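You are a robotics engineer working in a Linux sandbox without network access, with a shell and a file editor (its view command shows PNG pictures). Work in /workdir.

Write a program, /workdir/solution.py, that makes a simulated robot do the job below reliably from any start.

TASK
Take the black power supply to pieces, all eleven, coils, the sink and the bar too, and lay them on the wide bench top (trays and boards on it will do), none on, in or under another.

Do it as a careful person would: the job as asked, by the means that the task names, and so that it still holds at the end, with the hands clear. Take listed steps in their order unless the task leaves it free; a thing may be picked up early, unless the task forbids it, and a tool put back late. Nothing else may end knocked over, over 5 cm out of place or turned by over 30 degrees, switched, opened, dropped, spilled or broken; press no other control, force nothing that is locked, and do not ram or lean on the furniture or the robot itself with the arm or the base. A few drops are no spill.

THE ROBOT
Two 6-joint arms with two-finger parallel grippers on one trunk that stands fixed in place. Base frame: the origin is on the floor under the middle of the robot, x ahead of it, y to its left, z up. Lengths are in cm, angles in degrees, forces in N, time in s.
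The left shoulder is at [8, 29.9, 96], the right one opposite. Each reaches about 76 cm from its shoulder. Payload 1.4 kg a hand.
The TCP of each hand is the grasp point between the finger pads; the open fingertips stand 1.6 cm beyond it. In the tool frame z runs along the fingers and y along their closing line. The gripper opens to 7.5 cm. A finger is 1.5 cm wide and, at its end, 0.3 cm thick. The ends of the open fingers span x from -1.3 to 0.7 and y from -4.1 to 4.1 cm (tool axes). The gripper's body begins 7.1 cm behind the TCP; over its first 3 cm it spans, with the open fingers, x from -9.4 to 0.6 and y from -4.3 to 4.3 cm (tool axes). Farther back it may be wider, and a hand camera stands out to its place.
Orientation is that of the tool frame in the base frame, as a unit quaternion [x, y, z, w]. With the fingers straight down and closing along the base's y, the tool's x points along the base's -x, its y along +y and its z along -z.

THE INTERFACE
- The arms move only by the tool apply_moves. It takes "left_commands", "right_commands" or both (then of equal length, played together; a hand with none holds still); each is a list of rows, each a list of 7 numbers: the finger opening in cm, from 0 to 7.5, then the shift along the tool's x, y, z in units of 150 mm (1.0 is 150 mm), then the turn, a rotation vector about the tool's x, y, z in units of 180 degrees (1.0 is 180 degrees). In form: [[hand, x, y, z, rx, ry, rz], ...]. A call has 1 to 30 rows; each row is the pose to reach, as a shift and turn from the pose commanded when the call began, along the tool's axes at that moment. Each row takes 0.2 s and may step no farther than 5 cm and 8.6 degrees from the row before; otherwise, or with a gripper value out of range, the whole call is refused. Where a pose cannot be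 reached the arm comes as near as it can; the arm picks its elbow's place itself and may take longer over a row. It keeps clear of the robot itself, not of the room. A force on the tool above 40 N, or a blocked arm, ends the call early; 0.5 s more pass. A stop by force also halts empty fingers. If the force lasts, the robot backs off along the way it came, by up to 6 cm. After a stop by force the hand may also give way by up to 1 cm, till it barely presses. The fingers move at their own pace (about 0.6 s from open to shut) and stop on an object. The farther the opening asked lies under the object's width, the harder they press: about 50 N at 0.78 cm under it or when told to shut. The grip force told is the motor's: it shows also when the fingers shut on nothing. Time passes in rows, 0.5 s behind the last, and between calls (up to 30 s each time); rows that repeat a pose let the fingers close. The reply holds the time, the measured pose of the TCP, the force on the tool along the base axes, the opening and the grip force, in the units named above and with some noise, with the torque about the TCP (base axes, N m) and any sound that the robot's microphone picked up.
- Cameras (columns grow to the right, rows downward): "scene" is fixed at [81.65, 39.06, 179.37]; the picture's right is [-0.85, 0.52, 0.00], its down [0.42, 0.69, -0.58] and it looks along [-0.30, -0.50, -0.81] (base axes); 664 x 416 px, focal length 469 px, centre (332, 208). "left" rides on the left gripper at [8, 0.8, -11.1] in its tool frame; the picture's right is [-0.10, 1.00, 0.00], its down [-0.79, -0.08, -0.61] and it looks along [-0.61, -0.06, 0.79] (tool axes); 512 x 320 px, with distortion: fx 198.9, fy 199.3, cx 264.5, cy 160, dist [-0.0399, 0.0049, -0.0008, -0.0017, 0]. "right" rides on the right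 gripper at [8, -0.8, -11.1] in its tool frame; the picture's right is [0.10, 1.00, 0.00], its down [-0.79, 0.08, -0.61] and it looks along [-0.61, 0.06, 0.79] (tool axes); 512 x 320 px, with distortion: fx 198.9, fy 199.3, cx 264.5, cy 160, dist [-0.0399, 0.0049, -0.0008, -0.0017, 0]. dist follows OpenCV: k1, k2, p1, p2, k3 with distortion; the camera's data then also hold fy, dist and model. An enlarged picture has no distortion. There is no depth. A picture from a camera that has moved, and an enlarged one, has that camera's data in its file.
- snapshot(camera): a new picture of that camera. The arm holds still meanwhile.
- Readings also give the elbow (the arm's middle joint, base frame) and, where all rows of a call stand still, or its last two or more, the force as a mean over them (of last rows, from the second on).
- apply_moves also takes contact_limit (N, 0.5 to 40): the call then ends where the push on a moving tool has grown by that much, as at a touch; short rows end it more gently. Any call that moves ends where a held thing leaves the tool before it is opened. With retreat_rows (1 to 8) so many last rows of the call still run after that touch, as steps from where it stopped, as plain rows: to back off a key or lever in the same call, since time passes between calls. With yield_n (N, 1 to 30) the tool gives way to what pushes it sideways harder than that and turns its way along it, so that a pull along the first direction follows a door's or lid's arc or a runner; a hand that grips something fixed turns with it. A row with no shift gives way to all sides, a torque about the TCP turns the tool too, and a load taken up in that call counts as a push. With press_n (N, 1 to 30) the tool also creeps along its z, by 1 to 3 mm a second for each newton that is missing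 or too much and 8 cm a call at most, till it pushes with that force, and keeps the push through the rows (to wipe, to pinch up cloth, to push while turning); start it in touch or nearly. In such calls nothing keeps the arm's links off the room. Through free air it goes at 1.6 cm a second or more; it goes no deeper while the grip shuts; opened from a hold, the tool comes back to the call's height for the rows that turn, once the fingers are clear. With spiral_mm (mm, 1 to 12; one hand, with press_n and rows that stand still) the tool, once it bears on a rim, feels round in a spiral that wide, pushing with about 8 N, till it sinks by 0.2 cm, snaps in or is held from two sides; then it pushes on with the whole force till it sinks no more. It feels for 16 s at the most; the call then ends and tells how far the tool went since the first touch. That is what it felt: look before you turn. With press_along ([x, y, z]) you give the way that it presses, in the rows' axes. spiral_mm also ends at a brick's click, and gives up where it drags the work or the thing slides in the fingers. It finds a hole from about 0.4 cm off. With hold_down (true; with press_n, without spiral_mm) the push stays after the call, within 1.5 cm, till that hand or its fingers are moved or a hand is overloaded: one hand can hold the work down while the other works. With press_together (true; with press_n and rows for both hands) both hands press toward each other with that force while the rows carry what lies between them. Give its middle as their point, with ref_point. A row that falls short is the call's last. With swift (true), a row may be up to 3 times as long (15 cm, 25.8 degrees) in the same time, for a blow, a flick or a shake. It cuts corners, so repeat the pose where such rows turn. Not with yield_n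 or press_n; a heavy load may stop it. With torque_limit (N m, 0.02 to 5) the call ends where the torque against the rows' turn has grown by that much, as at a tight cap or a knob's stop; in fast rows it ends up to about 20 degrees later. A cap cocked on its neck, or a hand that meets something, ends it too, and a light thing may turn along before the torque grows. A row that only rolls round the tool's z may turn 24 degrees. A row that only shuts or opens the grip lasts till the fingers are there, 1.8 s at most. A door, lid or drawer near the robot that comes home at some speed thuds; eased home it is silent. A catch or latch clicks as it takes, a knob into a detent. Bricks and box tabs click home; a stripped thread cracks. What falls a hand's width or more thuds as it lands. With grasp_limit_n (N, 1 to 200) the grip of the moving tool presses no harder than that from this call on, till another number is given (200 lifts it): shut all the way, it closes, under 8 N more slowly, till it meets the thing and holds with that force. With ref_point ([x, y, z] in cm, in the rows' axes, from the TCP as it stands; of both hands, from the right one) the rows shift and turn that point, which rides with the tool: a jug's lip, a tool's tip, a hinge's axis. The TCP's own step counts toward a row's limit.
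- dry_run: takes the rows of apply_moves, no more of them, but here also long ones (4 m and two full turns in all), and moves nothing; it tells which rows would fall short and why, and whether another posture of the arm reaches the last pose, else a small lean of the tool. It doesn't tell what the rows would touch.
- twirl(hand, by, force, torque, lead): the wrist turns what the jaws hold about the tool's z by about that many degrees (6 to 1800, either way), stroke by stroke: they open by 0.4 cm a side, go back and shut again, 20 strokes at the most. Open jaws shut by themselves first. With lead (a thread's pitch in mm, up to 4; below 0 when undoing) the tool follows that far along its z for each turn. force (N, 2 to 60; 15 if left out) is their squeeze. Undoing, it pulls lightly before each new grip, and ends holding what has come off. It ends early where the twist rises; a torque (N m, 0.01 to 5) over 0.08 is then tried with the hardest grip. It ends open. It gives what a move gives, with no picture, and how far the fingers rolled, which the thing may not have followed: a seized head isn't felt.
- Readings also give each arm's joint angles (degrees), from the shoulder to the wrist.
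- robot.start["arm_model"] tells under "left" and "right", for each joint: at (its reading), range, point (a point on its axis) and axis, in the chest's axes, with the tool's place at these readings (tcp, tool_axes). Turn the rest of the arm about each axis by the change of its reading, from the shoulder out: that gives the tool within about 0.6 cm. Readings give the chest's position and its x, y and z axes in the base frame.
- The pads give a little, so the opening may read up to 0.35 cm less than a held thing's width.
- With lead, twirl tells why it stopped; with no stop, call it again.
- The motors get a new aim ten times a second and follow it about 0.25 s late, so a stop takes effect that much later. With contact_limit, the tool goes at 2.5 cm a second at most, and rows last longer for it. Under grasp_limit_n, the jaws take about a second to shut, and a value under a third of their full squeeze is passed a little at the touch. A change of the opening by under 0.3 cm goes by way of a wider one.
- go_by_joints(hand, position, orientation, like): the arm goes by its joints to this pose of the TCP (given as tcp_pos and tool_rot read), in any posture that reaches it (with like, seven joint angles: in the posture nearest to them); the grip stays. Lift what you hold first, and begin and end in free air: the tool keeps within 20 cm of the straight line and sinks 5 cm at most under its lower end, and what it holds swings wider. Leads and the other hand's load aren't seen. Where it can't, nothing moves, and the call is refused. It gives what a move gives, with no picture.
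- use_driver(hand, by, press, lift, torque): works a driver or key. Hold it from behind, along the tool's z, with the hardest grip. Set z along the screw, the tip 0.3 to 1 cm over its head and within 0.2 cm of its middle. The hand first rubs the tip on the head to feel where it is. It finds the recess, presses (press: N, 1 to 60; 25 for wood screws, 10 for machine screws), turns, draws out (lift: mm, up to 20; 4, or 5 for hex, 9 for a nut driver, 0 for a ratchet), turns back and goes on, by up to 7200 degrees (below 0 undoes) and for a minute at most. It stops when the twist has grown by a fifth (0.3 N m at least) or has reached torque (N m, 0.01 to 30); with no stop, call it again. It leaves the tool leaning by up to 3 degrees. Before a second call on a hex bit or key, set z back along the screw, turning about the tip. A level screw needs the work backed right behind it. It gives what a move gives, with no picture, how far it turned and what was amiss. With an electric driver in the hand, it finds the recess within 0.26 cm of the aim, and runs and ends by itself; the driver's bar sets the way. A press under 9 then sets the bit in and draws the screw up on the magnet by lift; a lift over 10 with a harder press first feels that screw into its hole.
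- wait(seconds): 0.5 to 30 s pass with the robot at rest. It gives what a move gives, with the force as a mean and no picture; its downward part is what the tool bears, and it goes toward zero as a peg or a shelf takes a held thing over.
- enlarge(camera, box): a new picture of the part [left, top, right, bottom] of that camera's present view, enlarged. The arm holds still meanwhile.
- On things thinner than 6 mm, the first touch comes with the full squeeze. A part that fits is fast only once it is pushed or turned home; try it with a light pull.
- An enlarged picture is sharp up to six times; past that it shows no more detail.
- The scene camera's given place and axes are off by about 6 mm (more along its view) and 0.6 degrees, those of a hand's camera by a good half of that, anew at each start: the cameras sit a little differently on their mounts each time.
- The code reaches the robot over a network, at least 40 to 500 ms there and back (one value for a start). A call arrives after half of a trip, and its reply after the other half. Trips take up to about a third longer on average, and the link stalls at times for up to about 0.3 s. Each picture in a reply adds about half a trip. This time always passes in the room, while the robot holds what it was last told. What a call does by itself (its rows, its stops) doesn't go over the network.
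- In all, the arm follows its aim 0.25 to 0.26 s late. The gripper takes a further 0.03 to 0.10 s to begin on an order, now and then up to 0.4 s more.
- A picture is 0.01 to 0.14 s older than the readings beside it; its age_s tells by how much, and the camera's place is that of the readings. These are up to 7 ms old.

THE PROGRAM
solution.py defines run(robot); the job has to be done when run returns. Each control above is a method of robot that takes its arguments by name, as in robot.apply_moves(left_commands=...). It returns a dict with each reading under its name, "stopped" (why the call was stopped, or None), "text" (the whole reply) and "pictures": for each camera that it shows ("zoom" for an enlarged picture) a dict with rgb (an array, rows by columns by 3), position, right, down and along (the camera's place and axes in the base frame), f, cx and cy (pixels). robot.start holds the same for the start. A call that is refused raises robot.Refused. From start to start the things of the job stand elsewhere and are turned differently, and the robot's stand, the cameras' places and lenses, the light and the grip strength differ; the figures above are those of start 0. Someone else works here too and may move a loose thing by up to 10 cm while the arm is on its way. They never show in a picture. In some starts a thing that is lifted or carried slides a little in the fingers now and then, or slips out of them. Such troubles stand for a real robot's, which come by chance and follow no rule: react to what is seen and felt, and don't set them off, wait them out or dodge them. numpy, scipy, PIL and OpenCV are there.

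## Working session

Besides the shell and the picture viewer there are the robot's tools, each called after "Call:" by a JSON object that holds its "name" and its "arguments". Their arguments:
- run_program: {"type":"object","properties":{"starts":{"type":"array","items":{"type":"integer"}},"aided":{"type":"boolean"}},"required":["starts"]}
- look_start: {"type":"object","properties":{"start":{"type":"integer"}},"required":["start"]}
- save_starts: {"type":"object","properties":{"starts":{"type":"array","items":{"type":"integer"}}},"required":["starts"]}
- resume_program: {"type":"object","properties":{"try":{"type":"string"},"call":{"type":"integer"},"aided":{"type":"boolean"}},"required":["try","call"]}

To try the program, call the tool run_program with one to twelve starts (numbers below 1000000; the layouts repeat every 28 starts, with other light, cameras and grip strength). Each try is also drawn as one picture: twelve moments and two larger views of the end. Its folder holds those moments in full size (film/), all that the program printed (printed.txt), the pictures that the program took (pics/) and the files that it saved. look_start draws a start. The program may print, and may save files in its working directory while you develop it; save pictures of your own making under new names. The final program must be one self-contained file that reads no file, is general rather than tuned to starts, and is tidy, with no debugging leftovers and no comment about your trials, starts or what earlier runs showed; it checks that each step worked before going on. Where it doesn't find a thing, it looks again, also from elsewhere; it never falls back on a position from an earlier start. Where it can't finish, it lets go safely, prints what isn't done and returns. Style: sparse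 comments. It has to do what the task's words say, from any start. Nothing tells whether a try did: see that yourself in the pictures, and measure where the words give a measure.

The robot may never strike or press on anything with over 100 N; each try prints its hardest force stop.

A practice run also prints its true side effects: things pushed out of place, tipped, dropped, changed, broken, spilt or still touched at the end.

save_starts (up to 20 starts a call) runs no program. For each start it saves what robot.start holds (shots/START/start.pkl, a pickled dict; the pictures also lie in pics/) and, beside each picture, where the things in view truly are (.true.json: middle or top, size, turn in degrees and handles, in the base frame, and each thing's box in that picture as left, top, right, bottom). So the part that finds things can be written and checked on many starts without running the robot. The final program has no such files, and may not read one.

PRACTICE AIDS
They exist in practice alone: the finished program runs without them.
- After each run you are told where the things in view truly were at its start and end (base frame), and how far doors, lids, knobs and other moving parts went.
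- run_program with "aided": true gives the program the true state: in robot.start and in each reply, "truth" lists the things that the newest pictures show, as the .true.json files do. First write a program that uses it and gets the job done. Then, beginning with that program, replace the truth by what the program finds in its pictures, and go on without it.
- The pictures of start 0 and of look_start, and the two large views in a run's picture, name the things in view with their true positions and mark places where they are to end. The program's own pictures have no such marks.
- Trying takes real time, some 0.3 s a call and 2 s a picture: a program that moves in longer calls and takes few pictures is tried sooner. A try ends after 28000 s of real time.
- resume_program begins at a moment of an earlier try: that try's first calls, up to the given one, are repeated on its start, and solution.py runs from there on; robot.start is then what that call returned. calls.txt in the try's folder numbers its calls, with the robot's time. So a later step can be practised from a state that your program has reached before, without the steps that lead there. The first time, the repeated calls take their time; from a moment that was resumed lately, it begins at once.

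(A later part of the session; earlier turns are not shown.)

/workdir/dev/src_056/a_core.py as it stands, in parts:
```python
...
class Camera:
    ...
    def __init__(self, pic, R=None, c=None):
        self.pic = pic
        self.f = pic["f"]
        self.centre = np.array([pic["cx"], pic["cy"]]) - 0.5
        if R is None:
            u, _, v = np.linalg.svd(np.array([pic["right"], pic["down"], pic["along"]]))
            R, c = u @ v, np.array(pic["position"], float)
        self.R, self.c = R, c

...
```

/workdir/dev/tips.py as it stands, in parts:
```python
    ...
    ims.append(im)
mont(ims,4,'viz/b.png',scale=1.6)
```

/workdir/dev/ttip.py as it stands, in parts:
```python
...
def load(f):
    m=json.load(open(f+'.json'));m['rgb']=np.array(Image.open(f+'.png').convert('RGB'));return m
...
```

View /workdir/viz/r1.png

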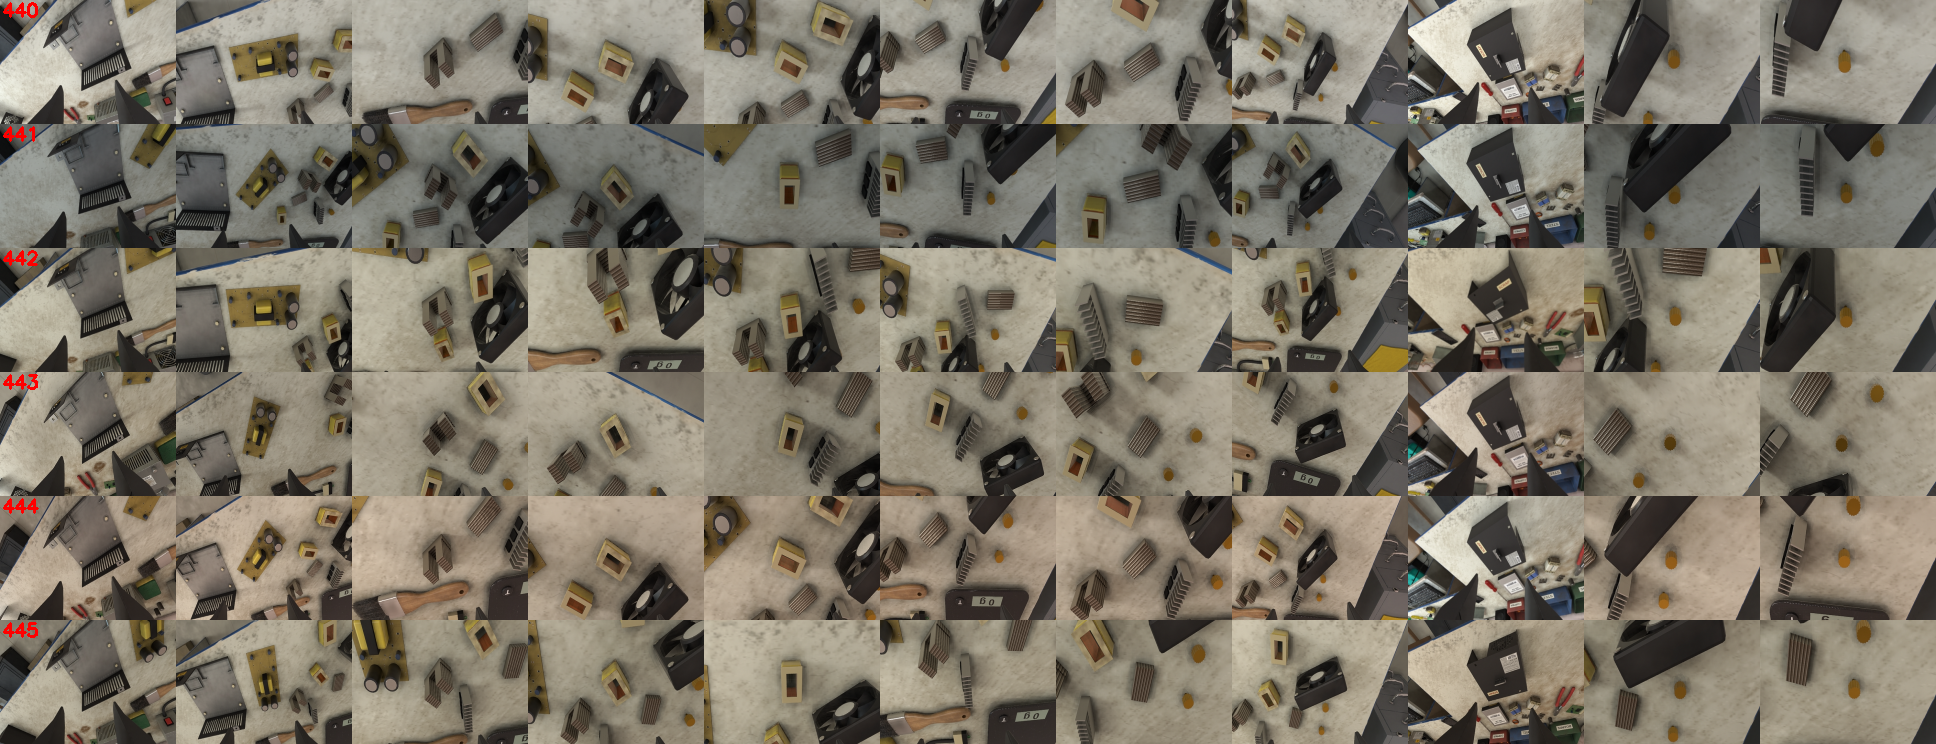

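View /workdir/viz/r2.png

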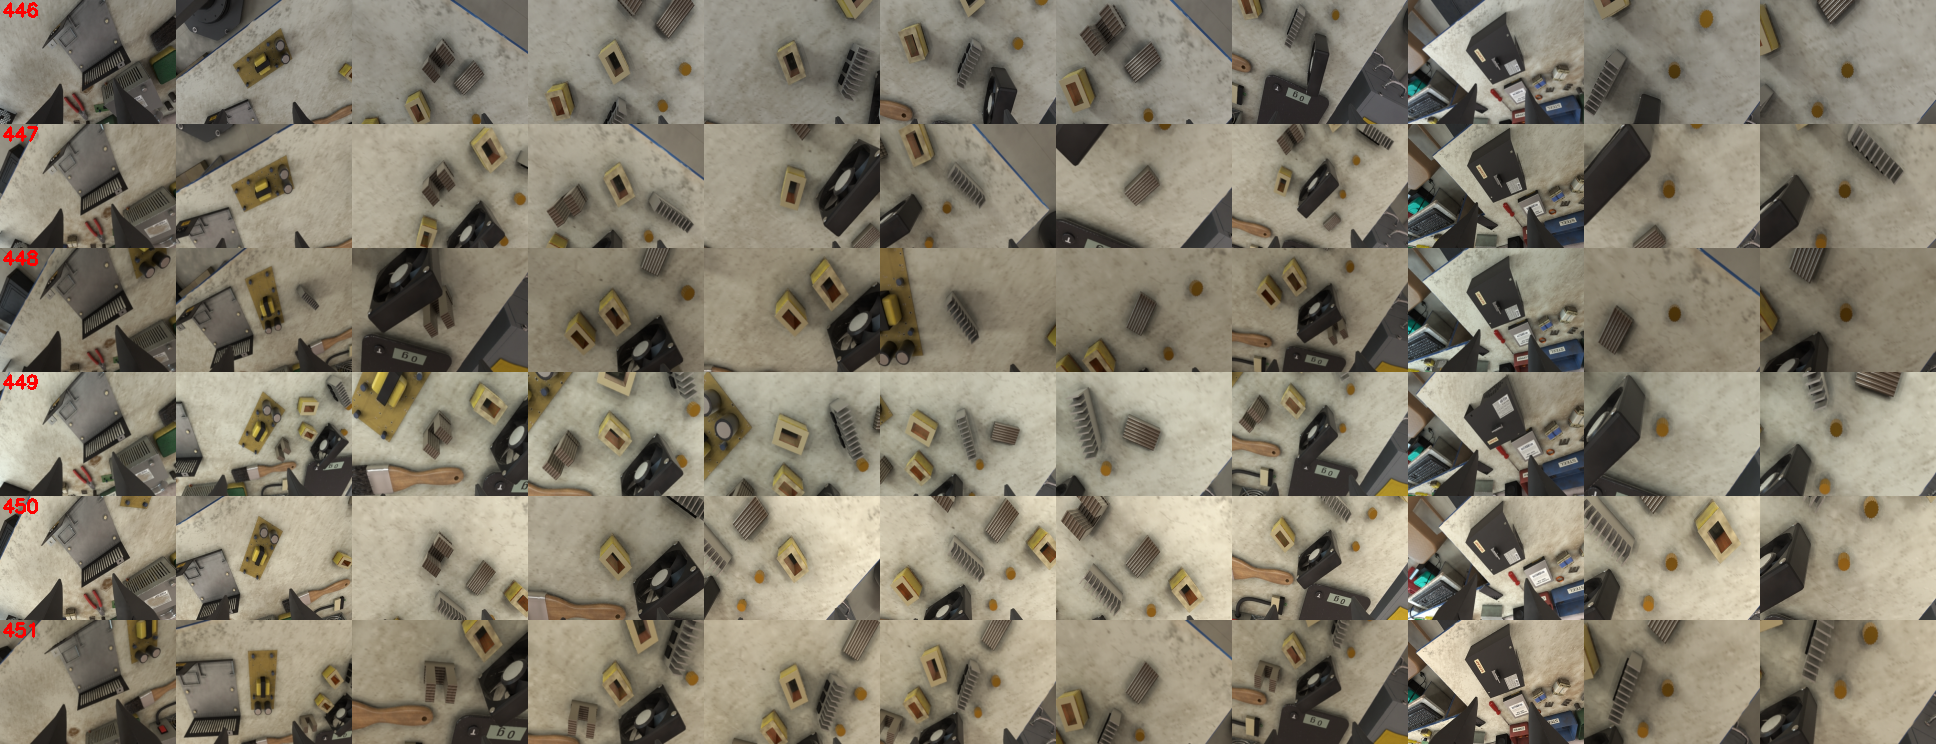

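View /workdir/viz/a.png

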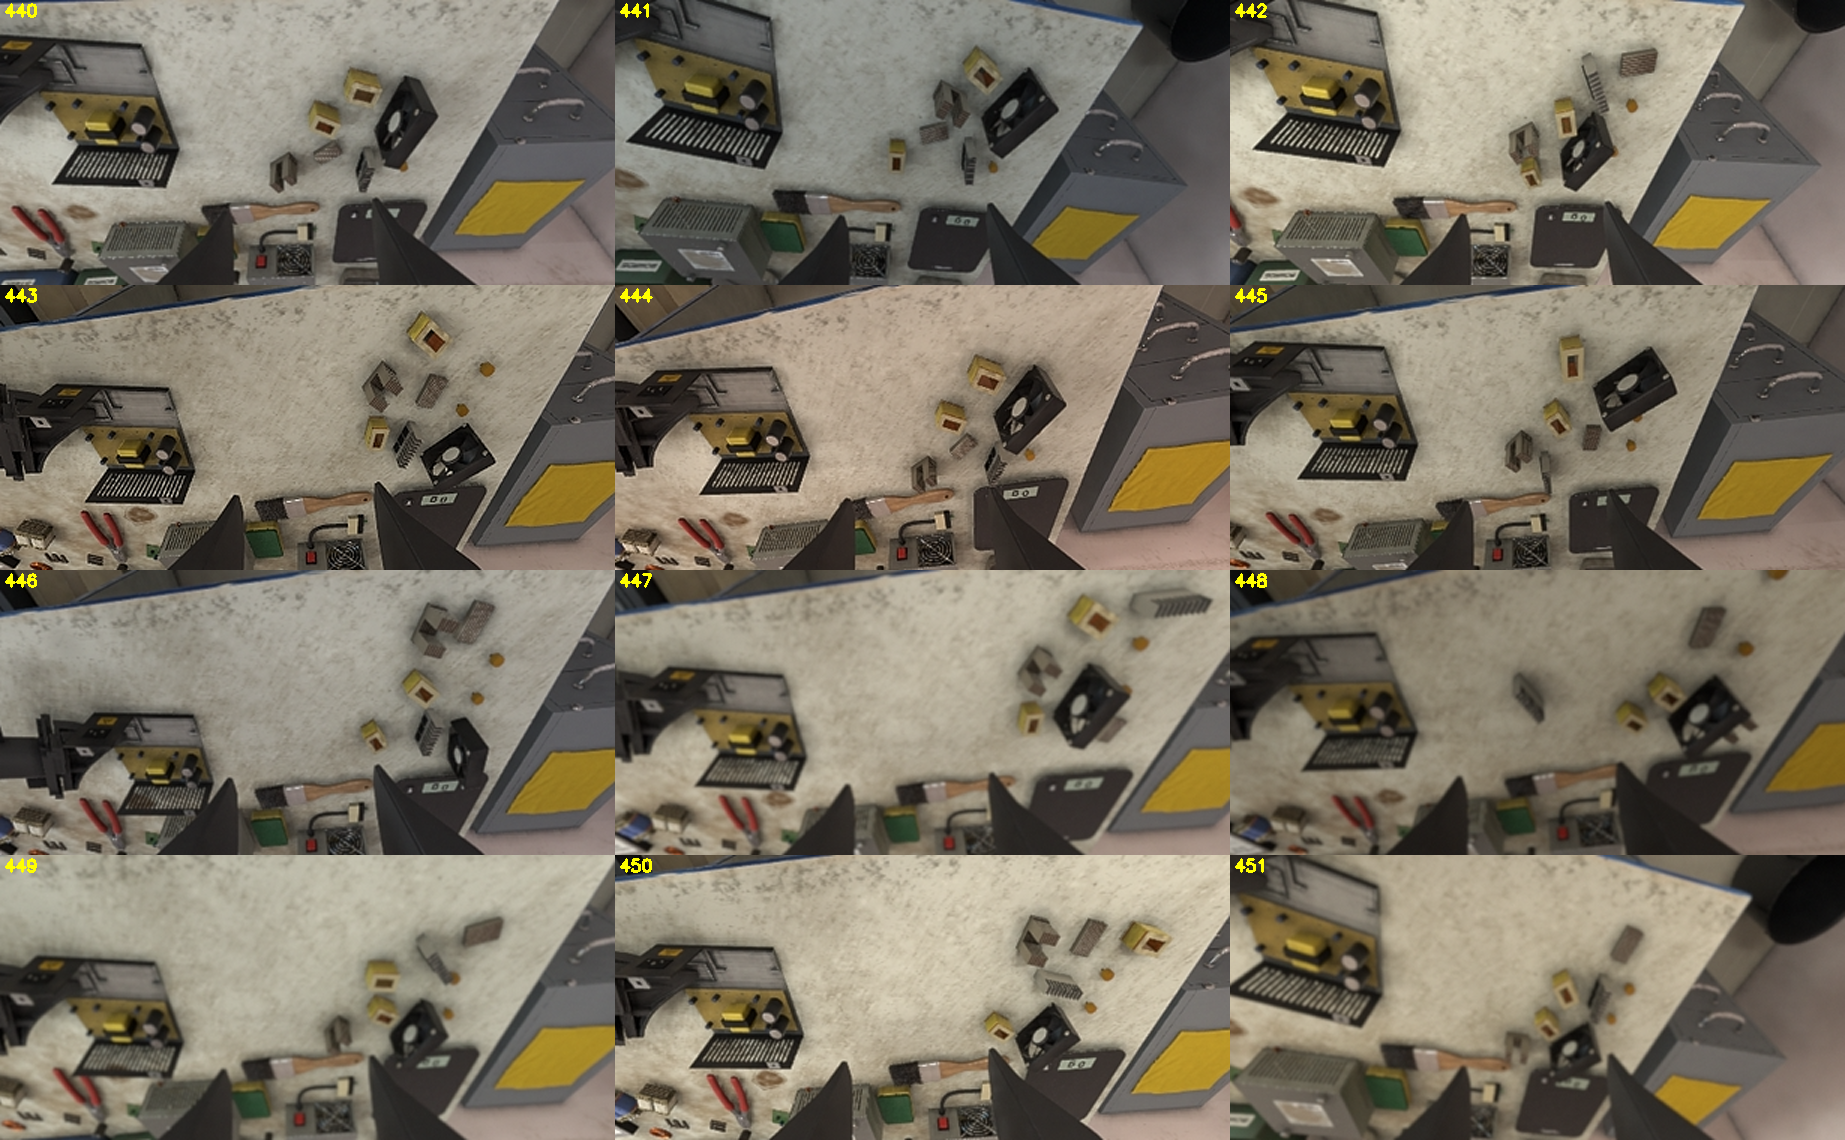

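```bash
cd /workdir && python3 - <<'E'
import glob,json,cv2,numpy as np
def near(d,pt,n,after):
    out=[]
    for f in sorted(glob.glob(d+'/pics/*.json'),key=lambda f:int(f.split('/')[-1].split('_')[0])):
        if 'true' in f or int(f.split('/')[-1].split('_')[0])<after: continue
        c=json.load(open(f));v=np.array(pt)-c['position'];z=v@c['along'];im=cv2.imread(f[:-4]+'png')
        if z<=0: continue
        u,w=c['cx']+c['f']*(v@c['right'])/z,c['cy']+c['f']*(v@c['down'])/z
        if 20<u<im.shape[1]-20 and 20<w<im.shape[0]-20:
            r=int(c['f']*9/z);a=cv2.resize(cv2.getRectSubPix(im,(2*r,2*r),(u,w)),(380,380),interpolation=cv2.INTER_CUBIC)
            a=cv2.convertScaleAbs(a,alpha=1.5);cv2.putText(a,d[-3:]+' '+f.split('/')[-1][:-5],(2,16),0,.6,(0,0,255),2);out.append(a)
    out=out[:n];return np.hstack(out+[0*out[0]]*(n-len(out)))
cv2.imwrite('viz/b.png',np.vstack([near('runs/056_start448',(57,51,78),5,410),near('runs/056_start446',(48,50,79),5,425)]))
E
ls runs/056_start448/film
```

```text
00_0s.png
01_32s.png
02_61s.png
03_97s.png
04_124s.png
05_183s.png
06_228s.png
07_317s.png
08_394s.png
09_557s.png
10_657s.png
11_764s.png
```

View /workdir/viz/b.png

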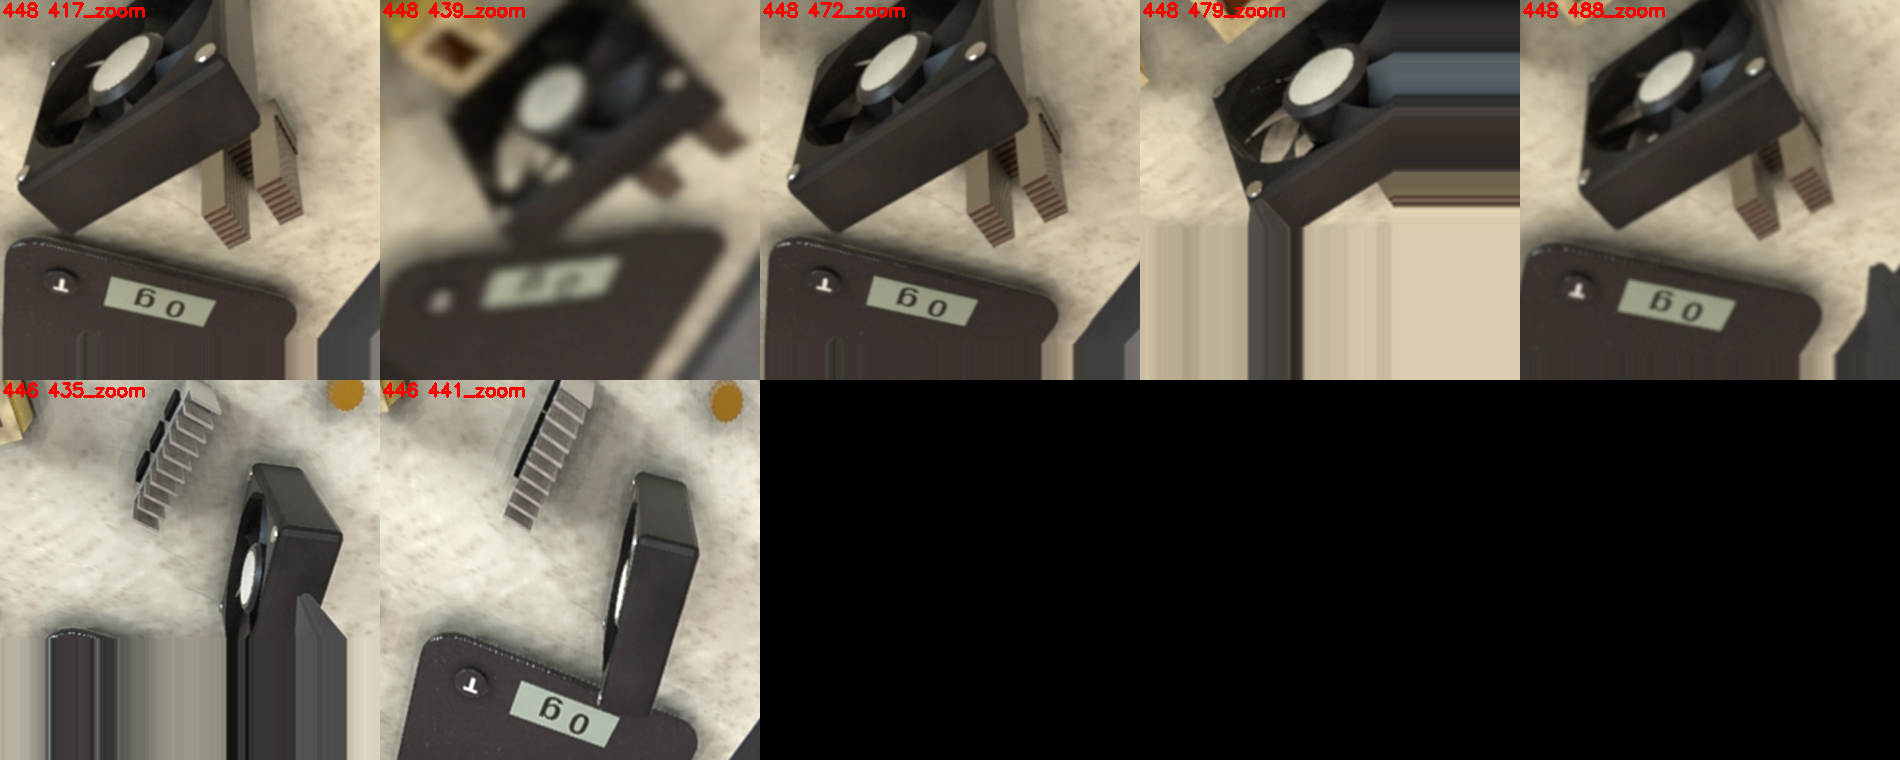

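View /workdir/runs/056_start448/film.png

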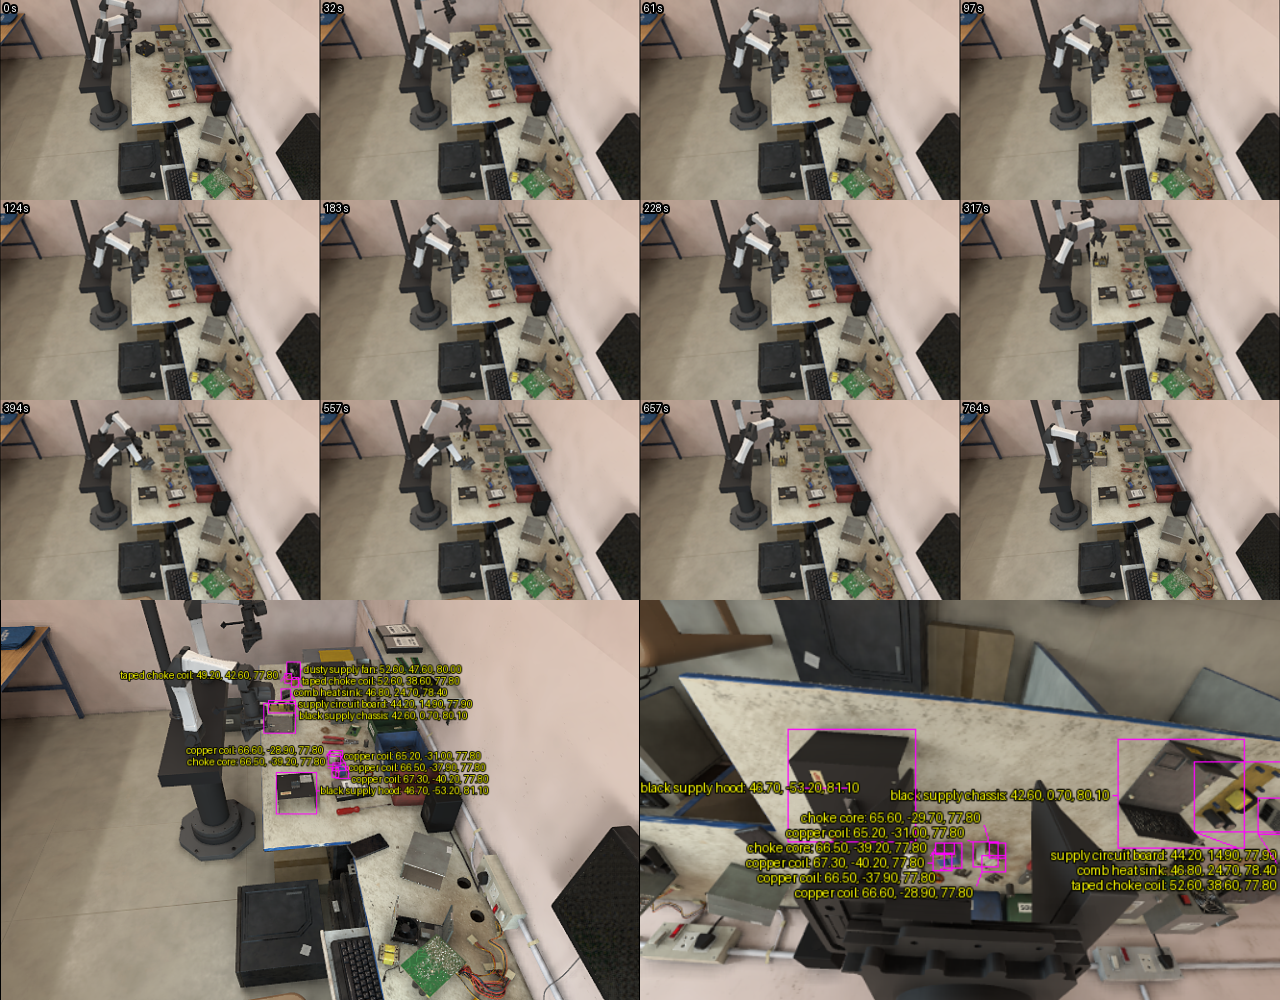

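```bash
cd /workdir && cmp solution.py dev/final_056.py
```

```text
(no output)
```

Call:
{"name": "run_program", "arguments": {"starts": [452,453,454,455,456,457,458,459,460,461,462,463]}}

```text
start 452: the program ran to its end; ended at 840 s after 420 calls; force stops 0; side effects: none; picture: runs/057_start452/film.png
truly, at the start (base frame, cm): wide bench top top [45.0, -12.0, 76.0], turned -90.0 degrees; black supply chassis middle [34.6, 15.9, 80.1], turned -77.0 degrees; dusty supply fan middle [28.6, 17.6, 80.2], turned -77.0 degrees; black supply hood middle [34.6, 15.9, 81.4], turned -77.0 degrees; brass hood screw middle [39.5, 22.2, 84.9], turned -77.0 degrees; brass hood screw middle [29.7, 9.7, 84.9], turned -77.0 degrees; dust brush middle [55.0, 23.0, 76.8], turned -86.0 degrees; thumb screw middle [59.2, 5.0, 84.9], turned -90.0 degrees; scrap scale tare button middle [55.4, 41.0, 77.9], slid to -0.0 (shut 0.0, open 0.2); mended supply connector middle [62.5, 31.0, 76.5], turned 0.0 degrees; start bridge middle [62.5, 33.0, 76.5], turned 0.0 degrees; sleeved loom middle [63.9, 24.6, 76.8]; supply hood middle [65.0, 0.0, 80.4], turned -90.0 degrees; supply rocker switch middle [67.4, 21.6, 80.6], turned to -11.0 degrees (shut -11.0, open 11.0); sponge middle [64.4, 12.9, 77.6]; dead supply board middle [64.5, 0.0, 79.2], turned -90.0 degrees
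truly, at the end (base frame, cm): wide bench top top [45.0, -12.0, 76.0], turned -90.0 degrees; black supply chassis middle [42.7, 3.5, 80.1], turned -97.0 degrees; supply circuit board middle [33.1, 17.2, 77.9], turned -147.0 degrees; comb heat sink middle [44.2, 48.7, 78.4], turned -88.0 degrees; leaved steel core middle [41.3, 36.8, 78.5], turned -29.0 degrees; taped choke coil middle [30.7, 40.1, 77.8], turned -19.0 degrees; leaved steel bar middle [42.3, 41.2, 76.6], turned -8.0 degrees; black supply hood middle [36.6, -54.6, 81.1], turned -178.0 degrees; brass hood screw middle [43.2, 46.0, 76.7], turned -6.0 degrees; brass hood screw middle [36.3, 49.1, 77.1], turned -168.0 degrees; copper coil middle [55.2, -36.0, 77.8], turned -125.0 degrees; choke core middle [55.5, -34.7, 77.8], turned -125.0 degrees; copper coil middle [56.5, -42.9, 77.8], turned -70.0 degrees; choke core middle [56.5, -44.2, 77.8], turned -70.0 degrees; copper coil middle [56.6, -33.9, 77.8], turned -125.0 degrees; steel yoke middle [58.1, -36.5, 77.8], turned -125.0 degrees
truly, parts that move: scrap scale tare button slides from 0 (shut) to 2 (open) mm: -0 at the start, -0 to -0 on the way, -0 at the end; supply rocker switch turns from -11 (shut) to 11 (open) degrees: -11 at the start, -11 to -11 on the way, -11 at the end; supply fan wheel turns from 0 (shut) to 360 (open) degrees: 0 at the start, 0 to 0 on the way, 0 at the end
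far screw: it slipped
Done.

start 453: the program ran to its end; ended at 732 s after 427 calls; force stops 0; side effects: none; picture: runs/057_start453/film.png
truly, at the start (base frame, cm): wide bench top top [50.0, -12.0, 76.0], turned -90.0 degrees; black supply chassis middle [40.2, 12.9, 80.1], turned -94.0 degrees; black supply hood middle [40.2, 12.9, 81.4], turned -94.0 degrees; brass hood screw middle [46.7, 17.4, 84.9], turned -94.0 degrees; brass hood screw middle [33.6, 8.4, 84.9], turned -94.0 degrees; dust brush middle [60.0, 23.0, 76.8], turned -86.0 degrees; thumb screw middle [64.2, 5.0, 84.9], turned -90.0 degrees; scrap scale tare button middle [60.4, 41.0, 77.9], slid to -0.0 (shut 0.0, open 0.2); sleeved loom middle [68.9, 24.6, 76.8]; mended supply connector middle [67.5, 31.0, 76.5], turned 0.0 degrees; sponge middle [69.5, 12.4, 77.6]; supply rocker switch middle [72.4, 21.6, 80.6], turned to -11.0 degrees (shut -11.0, open 11.0)
truly, at the end (base frame, cm): wide bench top top [50.0, -12.0, 76.0], turned -90.0 degrees; black supply chassis middle [41.3, 3.5, 80.1], turned -99.0 degrees; supply circuit board middle [34.9, 20.9, 77.9], turned -90.0 degrees; taped choke coil middle [44.7, 39.6, 77.8], turned -33.0 degrees; leaved steel bar middle [47.0, 43.7, 76.6], turned -21.0 degrees; black supply hood middle [41.8, -55.8, 81.1], turned 178.0 degrees; brass hood screw middle [47.4, 48.6, 77.1], turned -10.0 degrees; brass hood screw middle [42.4, 48.8, 77.1], turned -179.0 degrees; copper coil middle [60.2, -36.0, 77.8], turned -125.0 degrees; choke core middle [60.5, -34.7, 77.8], turned -125.0 degrees; scrap scale tare button middle [60.4, 41.0, 77.9], slid to -0.0 (shut 0.0, open 0.2); copper coil middle [61.6, -33.9, 77.8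], turned -125.0 degrees; choke core middle [61.5, -44.2, 77.8], turned -70.0 degrees; copper coil middle [61.5, -42.9, 77.8], turned -70.0 degrees; copper coil middle [62.3, -45.2, 77.8], turned -70.0 degrees; steel yoke middle [63.1, -36.5, 77.8], turned -125.0 degrees
truly, parts that move: scrap scale tare button slides from 0 (shut) to 2 (open) mm: -0 at the start, -0 to -0 on the way, -0 at the end; supply rocker switch turns from -11 (shut) to 11 (open) degrees: -11 at the start, -11 to -11 on the way, -11 at the end; supply fan wheel turns from 0 (shut) to 360 (open) degrees: 0 at the start, 0 to 0 on the way, 0 at the end
core: it slipped
Done.

start 454: the program ran to its end; ended at 830 s after 438 calls; force stops 0; side effects: none; picture: runs/057_start454/film.png
truly, at the start (base frame, cm): wide bench top top [50.0, -7.0, 76.0], turned -90.0 degrees; black supply chassis middle [47.5, 5.8, 80.1], turned -73.0 degrees; dusty supply fan middle [41.4, 7.0, 80.2], turned -73.0 degrees; black supply hood middle [47.5, 5.8, 81.4], turned -73.0 degrees; brass hood screw middle [52.0, 12.4, 84.9], turned -73.0 degrees; brass hood screw middle [43.1, -0.8, 84.9], turned -73.0 degrees; thumb screw middle [64.2, 10.0, 84.9], turned -90.0 degrees; dust brush middle [60.0, 28.0, 76.8], turned -86.0 degrees; supply hood middle [70.0, 5.0, 80.4], turned -90.0 degrees; sponge middle [69.0, 17.0, 77.6]
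truly, at the end (base frame, cm): wide bench top top [50.0, -7.0, 76.0], turned -90.0 degrees; black supply chassis middle [42.6, 3.7, 80.1], turned -96.0 degrees; supply circuit board middle [36.8, 21.8, 77.9], turned -97.0 degrees; comb heat sink middle [52.8, 49.6, 78.4], turned -17.0 degrees; dusty supply fan middle [48.0, 44.3, 80.0], turned -27.0 degrees; leaved steel bar middle [37.4, 51.5, 76.6], turned -87.0 degrees; black supply hood middle [40.5, -39.1, 81.1], turned -137.0 degrees; brass hood screw middle [43.0, 51.6, 77.1], turned 74.0 degrees; brass hood screw middle [47.8, 49.8, 77.1], turned -176.0 degrees; copper coil middle [60.2, -31.0, 77.8], turned -125.0 degrees; choke core middle [61.5, -39.2, 77.8], turned -70.0 degrees; scrap scale tare button middle [60.4, 46.0, 77.9], slid to -0.0 (shut 0.0, open 0.2); choke core middle [60.6, -29.7, 77.8], turned -125.0 degrees; copper coil middle [61.5, -37.9, 77.8], turned -70.0 degrees; dust brush middle [60.0, 28.0, 76.8], turned -86.0 degrees; copper coil middle [62.3, -40.2, 77.8], turned -70.0 degrees
truly, parts that move: scrap scale tare button slides from 0 (shut) to 2 (open) mm: -0 at the start, -0 to -0 on the way, -0 at the end; supply fan wheel turns from 0 (shut) to 360 (open) degrees: 0 at the start, 0 to 0 on the way, 0 at the end; supply rocker switch turns from -11 (shut) to 11 (open) degrees: -11 at the start, -11 to -11 on the way, -11 at the end
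hood: it slipped
Done.

start 455: the program ran to its end; ended at 703 s after 401 calls; force stops 0; side effects: none; picture: runs/057_start455/film.png
truly, at the start (base frame, cm): wide bench top top [45.0, 3.0, 76.0], turned -90.0 degrees; black supply chassis middle [40.8, 10.0, 80.1], turned -77.0 degrees; dusty supply fan middle [34.8, 11.7, 80.2], turned -77.0 degrees; black supply hood middle [40.8, 10.0, 81.4], turned -77.0 degrees; brass hood screw middle [45.7, 16.3, 84.9], turned -77.0 degrees; brass hood screw middle [35.9, 3.8, 84.9], turned -77.0 degrees; thumb screw middle [59.2, 20.0, 84.9], turned -90.0 degrees; choke core middle [55.6, -19.7, 77.8], turned -125.0 degrees; copper coil middle [55.2, -21.0, 77.8], turned -125.0 degrees; copper coil middle [56.6, -18.9, 77.8], turned -125.0 degrees; supply hood middle [65.0, 15.0, 80.4], turned -90.0 degrees; pliers middle [60.4, -7.8, 76.8], turned -15.0 degrees; steel yoke middle [58.1, -21.5, 77.8], turned -125.0 degrees; dust brush middle [55.0, 38.0, 76.8], turned -86.0 degrees; dead supply board middle [64.5, 15.0, 79.2], turned -90.0 degrees; copper coil middle [56.5, -27.9, 77.8], turned -70.0 degrees
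truly, at the end (base frame, cm): wide bench top top [45.0, 3.0, 76.0], turned -90.0 degrees; black supply chassis middle [41.2, 3.2, 80.1], turned -99.0 degrees; supply circuit board middle [36.5, 20.2, 77.9], turned -30.0 degrees; comb heat sink middle [34.2, 58.9, 78.4], turned -11.0 degrees; dusty supply fan middle [44.6, 52.9, 80.0], turned -30.0 degrees; leaved steel core middle [45.0, 58.9, 78.5], turned -20.0 degrees; taped choke coil middle [33.1, 43.5, 77.8], turned -20.0 degrees; taped choke coil middle [44.5, 40.2, 77.8], turned -101.0 degrees; black supply hood middle [38.5, -49.9, 81.1], turned -171.0 degrees; brass hood screw middle [39.1, 58.4, 77.1], turned 28.0 degrees; brass hood screw middle [35.9, 51.7, 77.1], turned -169.0 degrees; dust brush middle [55.0, 38.0, 76.8], turned -86.0 degrees; choke core middle [56.5, -29.2, 77.8], turned -70.0 degrees; copper coil middle [56.5, -27.9, 77.8], turned -70.0 degrees; copper coil middle [57.3, -30.2, 77.8], turned -70.0 degrees; copper coil middle [55.2, -21.0, 77.8], turned -125.0 degrees
truly, parts that move: scrap scale tare button slides from 0 (shut) to 2 (open) mm: -0 at the start, -0 to -0 on the way, -0 at the end; supply fan wheel turns from 0 (shut) to 360 (open) degrees: 0 at the start, 0 to 0 on the way, 0 at the end; supply rocker switch turns from -11 (shut) to 11 (open) degrees: -11 at the start, -11 to -11 on the way, -11 at the end
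Done.

start 456: the program ran to its end; ended at 912 s after 452 calls; force stops 0; side effects: none; picture: runs/057_start456/film.png
truly, at the start (base frame, cm): wide bench top top [60.0, -2.0, 76.0], turned -90.0 degrees; black supply chassis middle [50.9, 13.9, 80.1], turned -40.0 degrees; supply circuit board middle [52.1, 15.4, 78.7], turned -40.0 degrees; dusty supply fan middle [45.0, 11.6, 80.2], turned -40.0 degrees; black supply hood middle [50.9, 13.9, 81.4], turned -40.0 degrees; brass hood screw middle [51.0, 21.8, 84.9], turned -40.0 degrees; brass hood screw middle [50.7, 5.9, 84.9], turned -40.0 degrees
truly, at the end (base frame, cm): wide bench top top [60.0, -2.0, 76.0], turned -90.0 degrees; black supply chassis middle [46.2, 3.7, 80.1], turned -97.0 degrees; supply circuit board middle [44.5, 21.4, 77.9], turned -88.0 degrees; comb heat sink middle [44.0, 57.0, 78.4], turned -59.0 degrees; dusty supply fan middle [55.1, 49.7, 80.0], turned -28.0 degrees; leaved steel core middle [43.0, 43.3, 78.5], turned -29.0 degrees; taped choke coil middle [46.7, 47.9, 77.8], turned -29.0 degrees; taped choke coil middle [53.7, 44.1, 77.8], turned -79.0 degrees; black supply hood middle [51.5, -50.8, 81.1], turned -173.0 degrees; brass hood screw middle [45.0, 52.5, 77.1], turned 49.0 degrees; brass hood screw middle [50.4, 55.7, 77.1], turned 179.0 degrees
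truly, parts that move: supply rocker switch turns from -11 (shut) to 11 (open) degrees: -11 at the start, -11 to -11 on the way, -11 at the end; supply fan wheel turns from 0 (shut) to 360 (open) degrees: 0 at the start, 0 to 0 on the way, 0 at the end; scrap scale tare button slides from 0 (shut) to 2 (open) mm: -0 at the start, -0 to -0 on the way, -0 at the end
Done.

start 457: the program ran to its end; ended at 958 s after 554 calls; force stops 0; side effects: none; picture: runs/057_start457/film.png
truly, at the start (base frame, cm): wide bench top top [60.0, -2.0, 76.0], turned -90.0 degrees; black supply chassis middle [52.4, 22.4, 80.1], turned -116.0 degrees; dusty supply fan middle [48.8, 27.5, 80.2], turned -116.0 degrees; black supply hood middle [52.4, 22.4, 81.4], turned -116.0 degrees; brass hood screw middle [60.2, 24.1, 84.9], turned -116.0 degrees; brass hood screw middle [44.7, 20.7, 84.9], turned -116.0 degrees
truly, at the end (base frame, cm): wide bench top top [60.0, -2.0, 76.0], turned -90.0 degrees; black supply chassis middle [47.2, 4.4, 80.1], turned -99.0 degrees; supply circuit board middle [44.6, 21.9, 77.9], turned -90.0 degrees; dusty supply fan middle [52.7, 57.3, 80.0], turned -10.0 degrees; leaved steel core middle [58.2, 44.2, 78.5], turned -31.0 degrees; taped choke coil middle [52.4, 47.3, 77.8], turned -31.0 degrees; leaved steel bar middle [64.3, 47.7, 76.6], turned -40.0 degrees; black supply hood middle [51.5, -48.2, 81.1], turned -91.0 degrees; brass hood screw middle [45.5, 56.9, 77.1], turned 5.0 degrees; brass hood screw middle [50.1, 52.4, 77.1], turned 169.0 degrees
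truly, parts that move: scrap scale tare button slides from 0 (shut) to 2 (open) mm: -0 at the start, -0 to -0 on the way, -0 at the end; supply rocker switch turns from -11 (shut) to 11 (open) degrees: -11 at the start, -11 to -11 on the way, -11 at the end; supply fan wheel turns from 0 (shut) to 360 (open) degrees: 0 at the start, 0 to 0 on the way, 0 at the end
Done.

start 458: the program ran to its end; ended at 725 s after 397 calls; force stops 0; side effects: none; picture: runs/057_start458/film.png
truly, at the start (base frame, cm): wide bench top top [50.0, 3.0, 76.0], turned -90.0 degrees; black supply chassis middle [39.7, 1.1, 80.1], turned -64.0 degrees; dusty supply fan middle [33.4, 1.4, 80.2], turned -64.0 degrees; black supply hood middle [39.7, 1.1, 81.4], turned -64.0 degrees; brass hood screw middle [43.1, 8.3, 84.9], turned -64.0 degrees; brass hood screw middle [36.3, -6.1, 84.9], turned -64.0 degrees; choke core middle [60.6, -19.7, 77.8], turned -125.0 degrees; copper coil middle [60.2, -21.0, 77.8], turned -125.0 degrees; copper coil middle [61.6, -18.9, 77.8], turned -125.0 degrees; steel yoke middle [63.1, -21.5, 77.8], turned -125.0 degrees; pliers middle [65.4, -7.8, 76.8], turned -15.0 degrees; copper coil middle [61.5, -27.9, 77.8], turned -70.0 degrees; choke core middle [61.5, -29.2, 77.8], turned -70.0 degrees; copper coil middle [62.3, -30.2, 77.8], turned -70.0 degrees
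truly, at the end (base frame, cm): wide bench top top [50.0, 3.0, 76.0], turned -90.0 degrees; black supply chassis middle [40.4, 2.5, 80.1], turned -96.0 degrees; supply circuit board middle [39.6, 17.1, 77.9], turned 173.0 degrees; comb heat sink middle [39.6, 60.6, 78.4], turned -28.0 degrees; dusty supply fan middle [40.8, 51.5, 80.0], turned -28.0 degrees; leaved steel core middle [52.5, 40.8, 78.5], turned -38.0 degrees; taped choke coil middle [46.0, 43.3, 77.8], turned -28.0 degrees; taped choke coil middle [37.2, 44.7, 77.8], turned -18.0 degrees; leaved steel bar middle [50.6, 47.7, 76.6], turned -18.0 degrees; black supply hood middle [43.1, -48.3, 81.1], turned -169.0 degrees; brass hood screw middle [46.7, 53.5, 77.1], turned -36.0 degrees; brass hood screw middle [43.4, 57.6, 77.1], turned -168.0 degrees; dust brush middle [60.0, 38.0, 76.8], turned -86.0 degrees; choke core middle [61.5, -29.2, 77.8], turned -70.0 degrees; copper coil middle [61.5, -27.9, 77.8], turned -70.0 degrees; copper coil middle [62.3, -30.2, 77.8], turned -70.0 degrees
truly, parts that move: scrap scale tare button slides from 0 (shut) to 2 (open) mm: -0 at the start, -0 to -0 on the way, -0 at the end; supply fan wheel turns from 0 (shut) to 360 (open) degrees: 0 at the start, 0 to 0 on the way, 0 at the end; supply rocker switch turns from -11 (shut) to 11 (open) degrees: -11 at the start, -11 to -11 on the way, -11 at the end
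Done.

start 459: the program ran to its end; ended at 872 s after 506 calls; force stops 0; side effects: none; picture: runs/057_start459/film.png
truly, at the start (base frame, cm): wide bench top top [50.0, -2.0, 76.0], turned -90.0 degrees; black supply chassis middle [44.5, 23.5, 80.1], turned -94.0 degrees; dusty supply fan middle [39.2, 26.8, 80.2], turned -94.0 degrees; black supply hood middle [44.5, 23.5, 81.4], turned -94.0 degrees; brass hood screw middle [51.0, 28.1, 84.9], turned -94.0 degrees; brass hood screw middle [38.0, 18.9, 84.9], turned -94.0 degrees; dust brush middle [60.0, 33.0, 76.8], turned -86.0 degrees; thumb screw middle [64.2, 15.0, 84.9], turned -90.0 degrees; pliers middle [65.4, -12.8, 76.8], turned -15.0 degrees; sponge middle [69.0, 22.0, 77.6]; scrap scale tare button middle [60.4, 51.0, 77.9], slid to -0.0 (shut 0.0, open 0.2)
truly, at the end (base frame, cm): wide bench top top [50.0, -2.0, 76.0], turned -90.0 degrees; black supply chassis middle [42.6, 4.2, 80.1], turned -98.0 degrees; supply circuit board middle [39.5, 20.0, 77.9], turned -29.0 degrees; comb heat sink middle [42.7, 29.3, 78.4], turned -51.0 degrees; dusty supply fan middle [46.5, 56.5, 80.0], turned -30.0 degrees; taped choke coil middle [35.9, 50.6, 77.8], turned -40.0 degrees; black supply hood middle [40.5, -52.6, 81.1], turned 179.0 degrees; brass hood screw middle [37.8, 45.9, 76.7], turned 35.0 degrees; brass hood screw middle [41.8, 54.6, 77.1], turned -170.0 degrees; dust brush middle [60.0, 33.0, 76.8], turned -86.0 degrees; choke core middle [61.5, -34.2, 77.8], turned -70.0 degrees; copper coil middle [61.5, -32.9, 77.8], turned -70.0 degrees; copper coil middle [60.2, -26.0, 77.8], turned -125.0 degrees; copper coil middle [62.3, -35.2, 77.8], turned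 -70.0 degrees; choke core middle [60.6, -24.7, 77.8], turned -125.0 degrees; copper coil middle [61.6, -23.9, 77.8], turned -125.0 degrees
truly, parts that move: scrap scale tare button slides from 0 (shut) to 2 (open) mm: -0 at the start, -0 to -0 on the way, -0 at the end; supply rocker switch turns from -11 (shut) to 11 (open) degrees: -11 at the start, -11 to -11 on the way, -11 at the end; supply fan wheel turns from 0 (shut) to 360 (open) degrees: 0 at the start, 0 to 0 on the way, 0 at the end
far screw: it slipped
bar: it slipped
sink: it slipped
Done.

start 460: the program ran to its end; ended at 828 s after 409 calls; force stops 0; side effects: none; picture: runs/057_start460/film.png
truly, at the start (base frame, cm): wide bench top top [55.0, -2.0, 76.0], turned -90.0 degrees; black supply chassis middle [49.9, 18.1, 80.1], turned -29.0 degrees; dusty supply fan middle [44.6, 14.7, 80.2], turned -29.0 degrees; black supply hood middle [49.9, 18.1, 81.4], turned -29.0 degrees; brass hood screw middle [48.6, 25.9, 84.9], turned -29.0 degrees; brass hood screw middle [51.3, 10.2, 84.9], turned -29.0 degrees
truly, at the end (base frame, cm): wide bench top top [55.0, -2.0, 76.0], turned -90.0 degrees; black supply chassis middle [43.2, 3.3, 80.1], turned -97.0 degrees; supply circuit board middle [40.9, 21.8, 77.9], turned -98.0 degrees; comb heat sink middle [44.5, 58.6, 78.4], turned -88.0 degrees; dusty supply fan middle [53.5, 50.3, 80.0], turned -8.0 degrees; taped choke coil middle [42.8, 48.1, 77.8], turned -28.0 degrees; taped choke coil middle [51.1, 44.9, 77.8], turned -88.0 degrees; leaved steel bar middle [53.3, 56.5, 76.6], turned -18.0 degrees; black supply hood middle [46.1, -52.7, 81.1], turned -178.0 degrees; brass hood screw middle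 [46.6, 54.7, 77.1], turned 2.0 degrees; brass hood screw middle [40.7, 54.7, 77.1], turned -168.0 degrees; dust brush middle [65.0, 33.0, 76.8], turned -86.0 degrees; choke core middle [66.5, -34.2, 77.8], turned -70.0 degrees
truly, parts that move: scrap scale tare button slides from 0 (shut) to 2 (open) mm: -0 at the start, -0 to -0 on the way, -0 at the end; supply rocker switch turns from -11 (shut) to 11 (open) degrees: -11 at the start, -11 to -11 on the way, -11 at the end; supply fan wheel turns from 0 (shut) to 360 (open) degrees: 0 at the start, 0 to 0 on the way, 0 at the end
Done.

start 461: the program ran to its end; ended at 928 s after 477 calls; force stops 0; side effects: none; picture: runs/057_start461/film.png
truly, at the start (base frame, cm): wide bench top top [55.0, -2.0, 76.0], turned -90.0 degrees; black supply chassis middle [46.1, 5.3, 80.1], turned -69.0 degrees; dusty supply fan middle [39.9, 6.2, 80.2], turned -69.0 degrees; black supply hood middle [46.1, 5.3, 81.4], turned -69.0 degrees; brass hood screw middle [50.2, 12.2, 84.9], turned -69.0 degrees; brass hood screw middle [42.1, -1.5, 84.9], turned -69.0 degrees; thumb screw middle [69.2, 15.0, 84.9], turned -90.0 degrees
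truly, at the end (base frame, cm): wide bench top top [55.0, -2.0, 76.0], turned -90.0 degrees; black supply chassis middle [42.5, 4.3, 80.1], turned -95.0 degrees; supply circuit board middle [42.2, 22.1, 77.9], turned -86.0 degrees; comb heat sink middle [43.4, 57.9, 78.4], turned -56.0 degrees; dusty supply fan middle [55.2, 44.6, 80.0], turned -26.0 degrees; leaved steel core middle [43.2, 38.1, 78.5], turned -14.0 degrees; taped choke coil middle [47.2, 45.0, 77.8], turned -76.0 degrees; taped choke coil middle [55.5, 54.0, 77.8], turned -47.0 degrees; leaved steel bar middle [43.3, 50.8, 76.6], turned -27.0 degrees; black supply hood middle [50.2, -52.4, 81.1], turned -148.0 degrees; brass hood screw middle [46.4, 55.8, 77.1], turned 2.0 degrees; brass hood screw middle [49.5, 51.6, 77.1], turned -176.0 degrees; choke core middle [66.5, -34.2, 77.8], turned -70.0 degrees; dust brush middle [65.0, 33.0, 76.8], turned -86.0 degrees; copper coil middle [66.5, -32.9, 77.8], turned -70.0 degrees; copper coil middle [65.2, -26.0, 77.8], turned -125.0 degrees
truly, parts that move: scrap scale tare button slides from 0 (shut) to 2 (open) mm: -0 at the start, -0 to -0 on the way, -0 at the end; supply fan wheel turns from 0 (shut) to 360 (open) degrees: 0 at the start, 0 to 0 on the way, 0 at the end; supply rocker switch turns from -11 (shut) to 11 (open) degrees: -11 at the start, -11 to -11 on the way, -11 at the end
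hood: it slipped
core: it slipped
Done.

start 462: the program ran to its end; ended at 686 s after 422 calls; force stops 0; side effects: none; picture: runs/057_start462/film.png
truly, at the start (base frame, cm): wide bench top top [55.0, -7.0, 76.0], turned -90.0 degrees; black supply chassis middle [46.4, -1.6, 80.1], turned -89.0 degrees; dusty supply fan middle [40.8, 1.3, 80.2], turned -89.0 degrees; black supply hood middle [46.4, -1.6, 81.4], turned -89.0 degrees; brass hood screw middle [52.5, 3.5, 84.9], turned -89.0 degrees; brass hood screw middle [40.2, -6.7, 84.9], turned -89.0 degrees
truly, at the end (base frame, cm): wide bench top top [55.0, -7.0, 76.0], turned -90.0 degrees; black supply chassis middle [43.7, 0.2, 80.1], turned -96.0 degrees; supply circuit board middle [56.8, 18.2, 77.9], turned -75.0 degrees; dusty supply fan middle [53.2, 42.2, 80.0], turned -37.0 degrees; leaved steel core middle [50.1, 32.7, 78.5], turned -47.0 degrees; taped choke coil middle [55.9, 35.2, 77.8], turned -97.0 degrees; leaved steel bar middle [50.1, 52.5, 76.6], turned -27.0 degrees; black supply hood middle [47.5, -53.1, 81.1], turned -177.0 degrees; brass hood screw middle [53.7, 47.2, 77.1], turned 43.0 degrees; brass hood screw middle [47.7, 48.5, 77.1], turned 33.0 degrees; copper coil middle [65.2, -31.0, 77.8], turned -125.0 degrees; choke core middle [65.6, -29.7, 77.8], turned -125.0 degrees; choke core middle [66.5, -39.2, 77.8], turned -70.0 degrees; copper coil middle [66.5, -37.9, 77.8], turned -70.0 degrees
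truly, parts that move: scrap scale tare button slides from 0 (shut) to 2 (open) mm: -0 at the start, -0 to -0 on the way, -0 at the end; supply fan wheel turns from 0 (shut) to 360 (open) degrees: 0 at the start, 0 to 0 on the way, 0 at the end; supply rocker switch turns from -11 (shut) to 11 (open) degrees: -11 at the start, -11 to -11 on the way, -11 at the end
Done.

start 463: the program ran to its end; ended at 769 s after 418 calls; force stops 0; side effects: none; picture: runs/057_start463/film.png
truly, at the start (base frame, cm): wide bench top top [60.0, -7.0, 76.0], turned -90.0 degrees; black supply chassis middle [48.3, -0.8, 80.1], turned -83.0 degrees; dusty supply fan middle [42.4, 1.5, 80.2], turned -83.0 degrees; black supply hood middle [48.3, -0.8, 81.4], turned -83.0 degrees; brass hood screw middle [53.8, 4.9, 84.9], turned -83.0 degrees; brass hood screw middle [42.7, -6.5, 84.9], turned -83.0 degrees
truly, at the end (base frame, cm): wide bench top top [60.0, -7.0, 76.0], turned -90.0 degrees; black supply chassis middle [47.1, 0.5, 80.1], turned -95.0 degrees; supply circuit board middle [45.7, 19.1, 77.9], turned -86.0 degrees; comb heat sink middle [60.5, 48.0, 78.4], turned -37.0 degrees; dusty supply fan middle [51.3, 45.6, 80.0], turned -26.0 degrees; leaved steel core middle [58.2, 31.9, 78.5], turned -36.0 degrees; taped choke coil middle [52.4, 37.0, 77.8], turned -16.0 degrees; leaved steel bar middle [59.2, 38.8, 76.6], turned -47.0 degrees; black supply hood middle [51.4, -48.8, 81.1], turned -176.0 degrees; brass hood screw middle [55.5, 48.6, 77.1], turned -22.0 degrees; brass hood screw middle [51.2, 51.6, 77.1], turned -26.0 degrees
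truly, parts that move: scrap scale tare button slides from 0 (shut) to 2 (open) mm: -0 at the start, -0 to -0 on the way, -0 at the end; supply rocker switch turns from -11 (shut) to 11 (open) degrees: -11 at the start, -11 to -11 on the way, -11 at the end; supply fan wheel turns from 0 (shut) to 360 (open) degrees: 0 at the start, 0 to 0 on the way, 0 at the end
Done.
```

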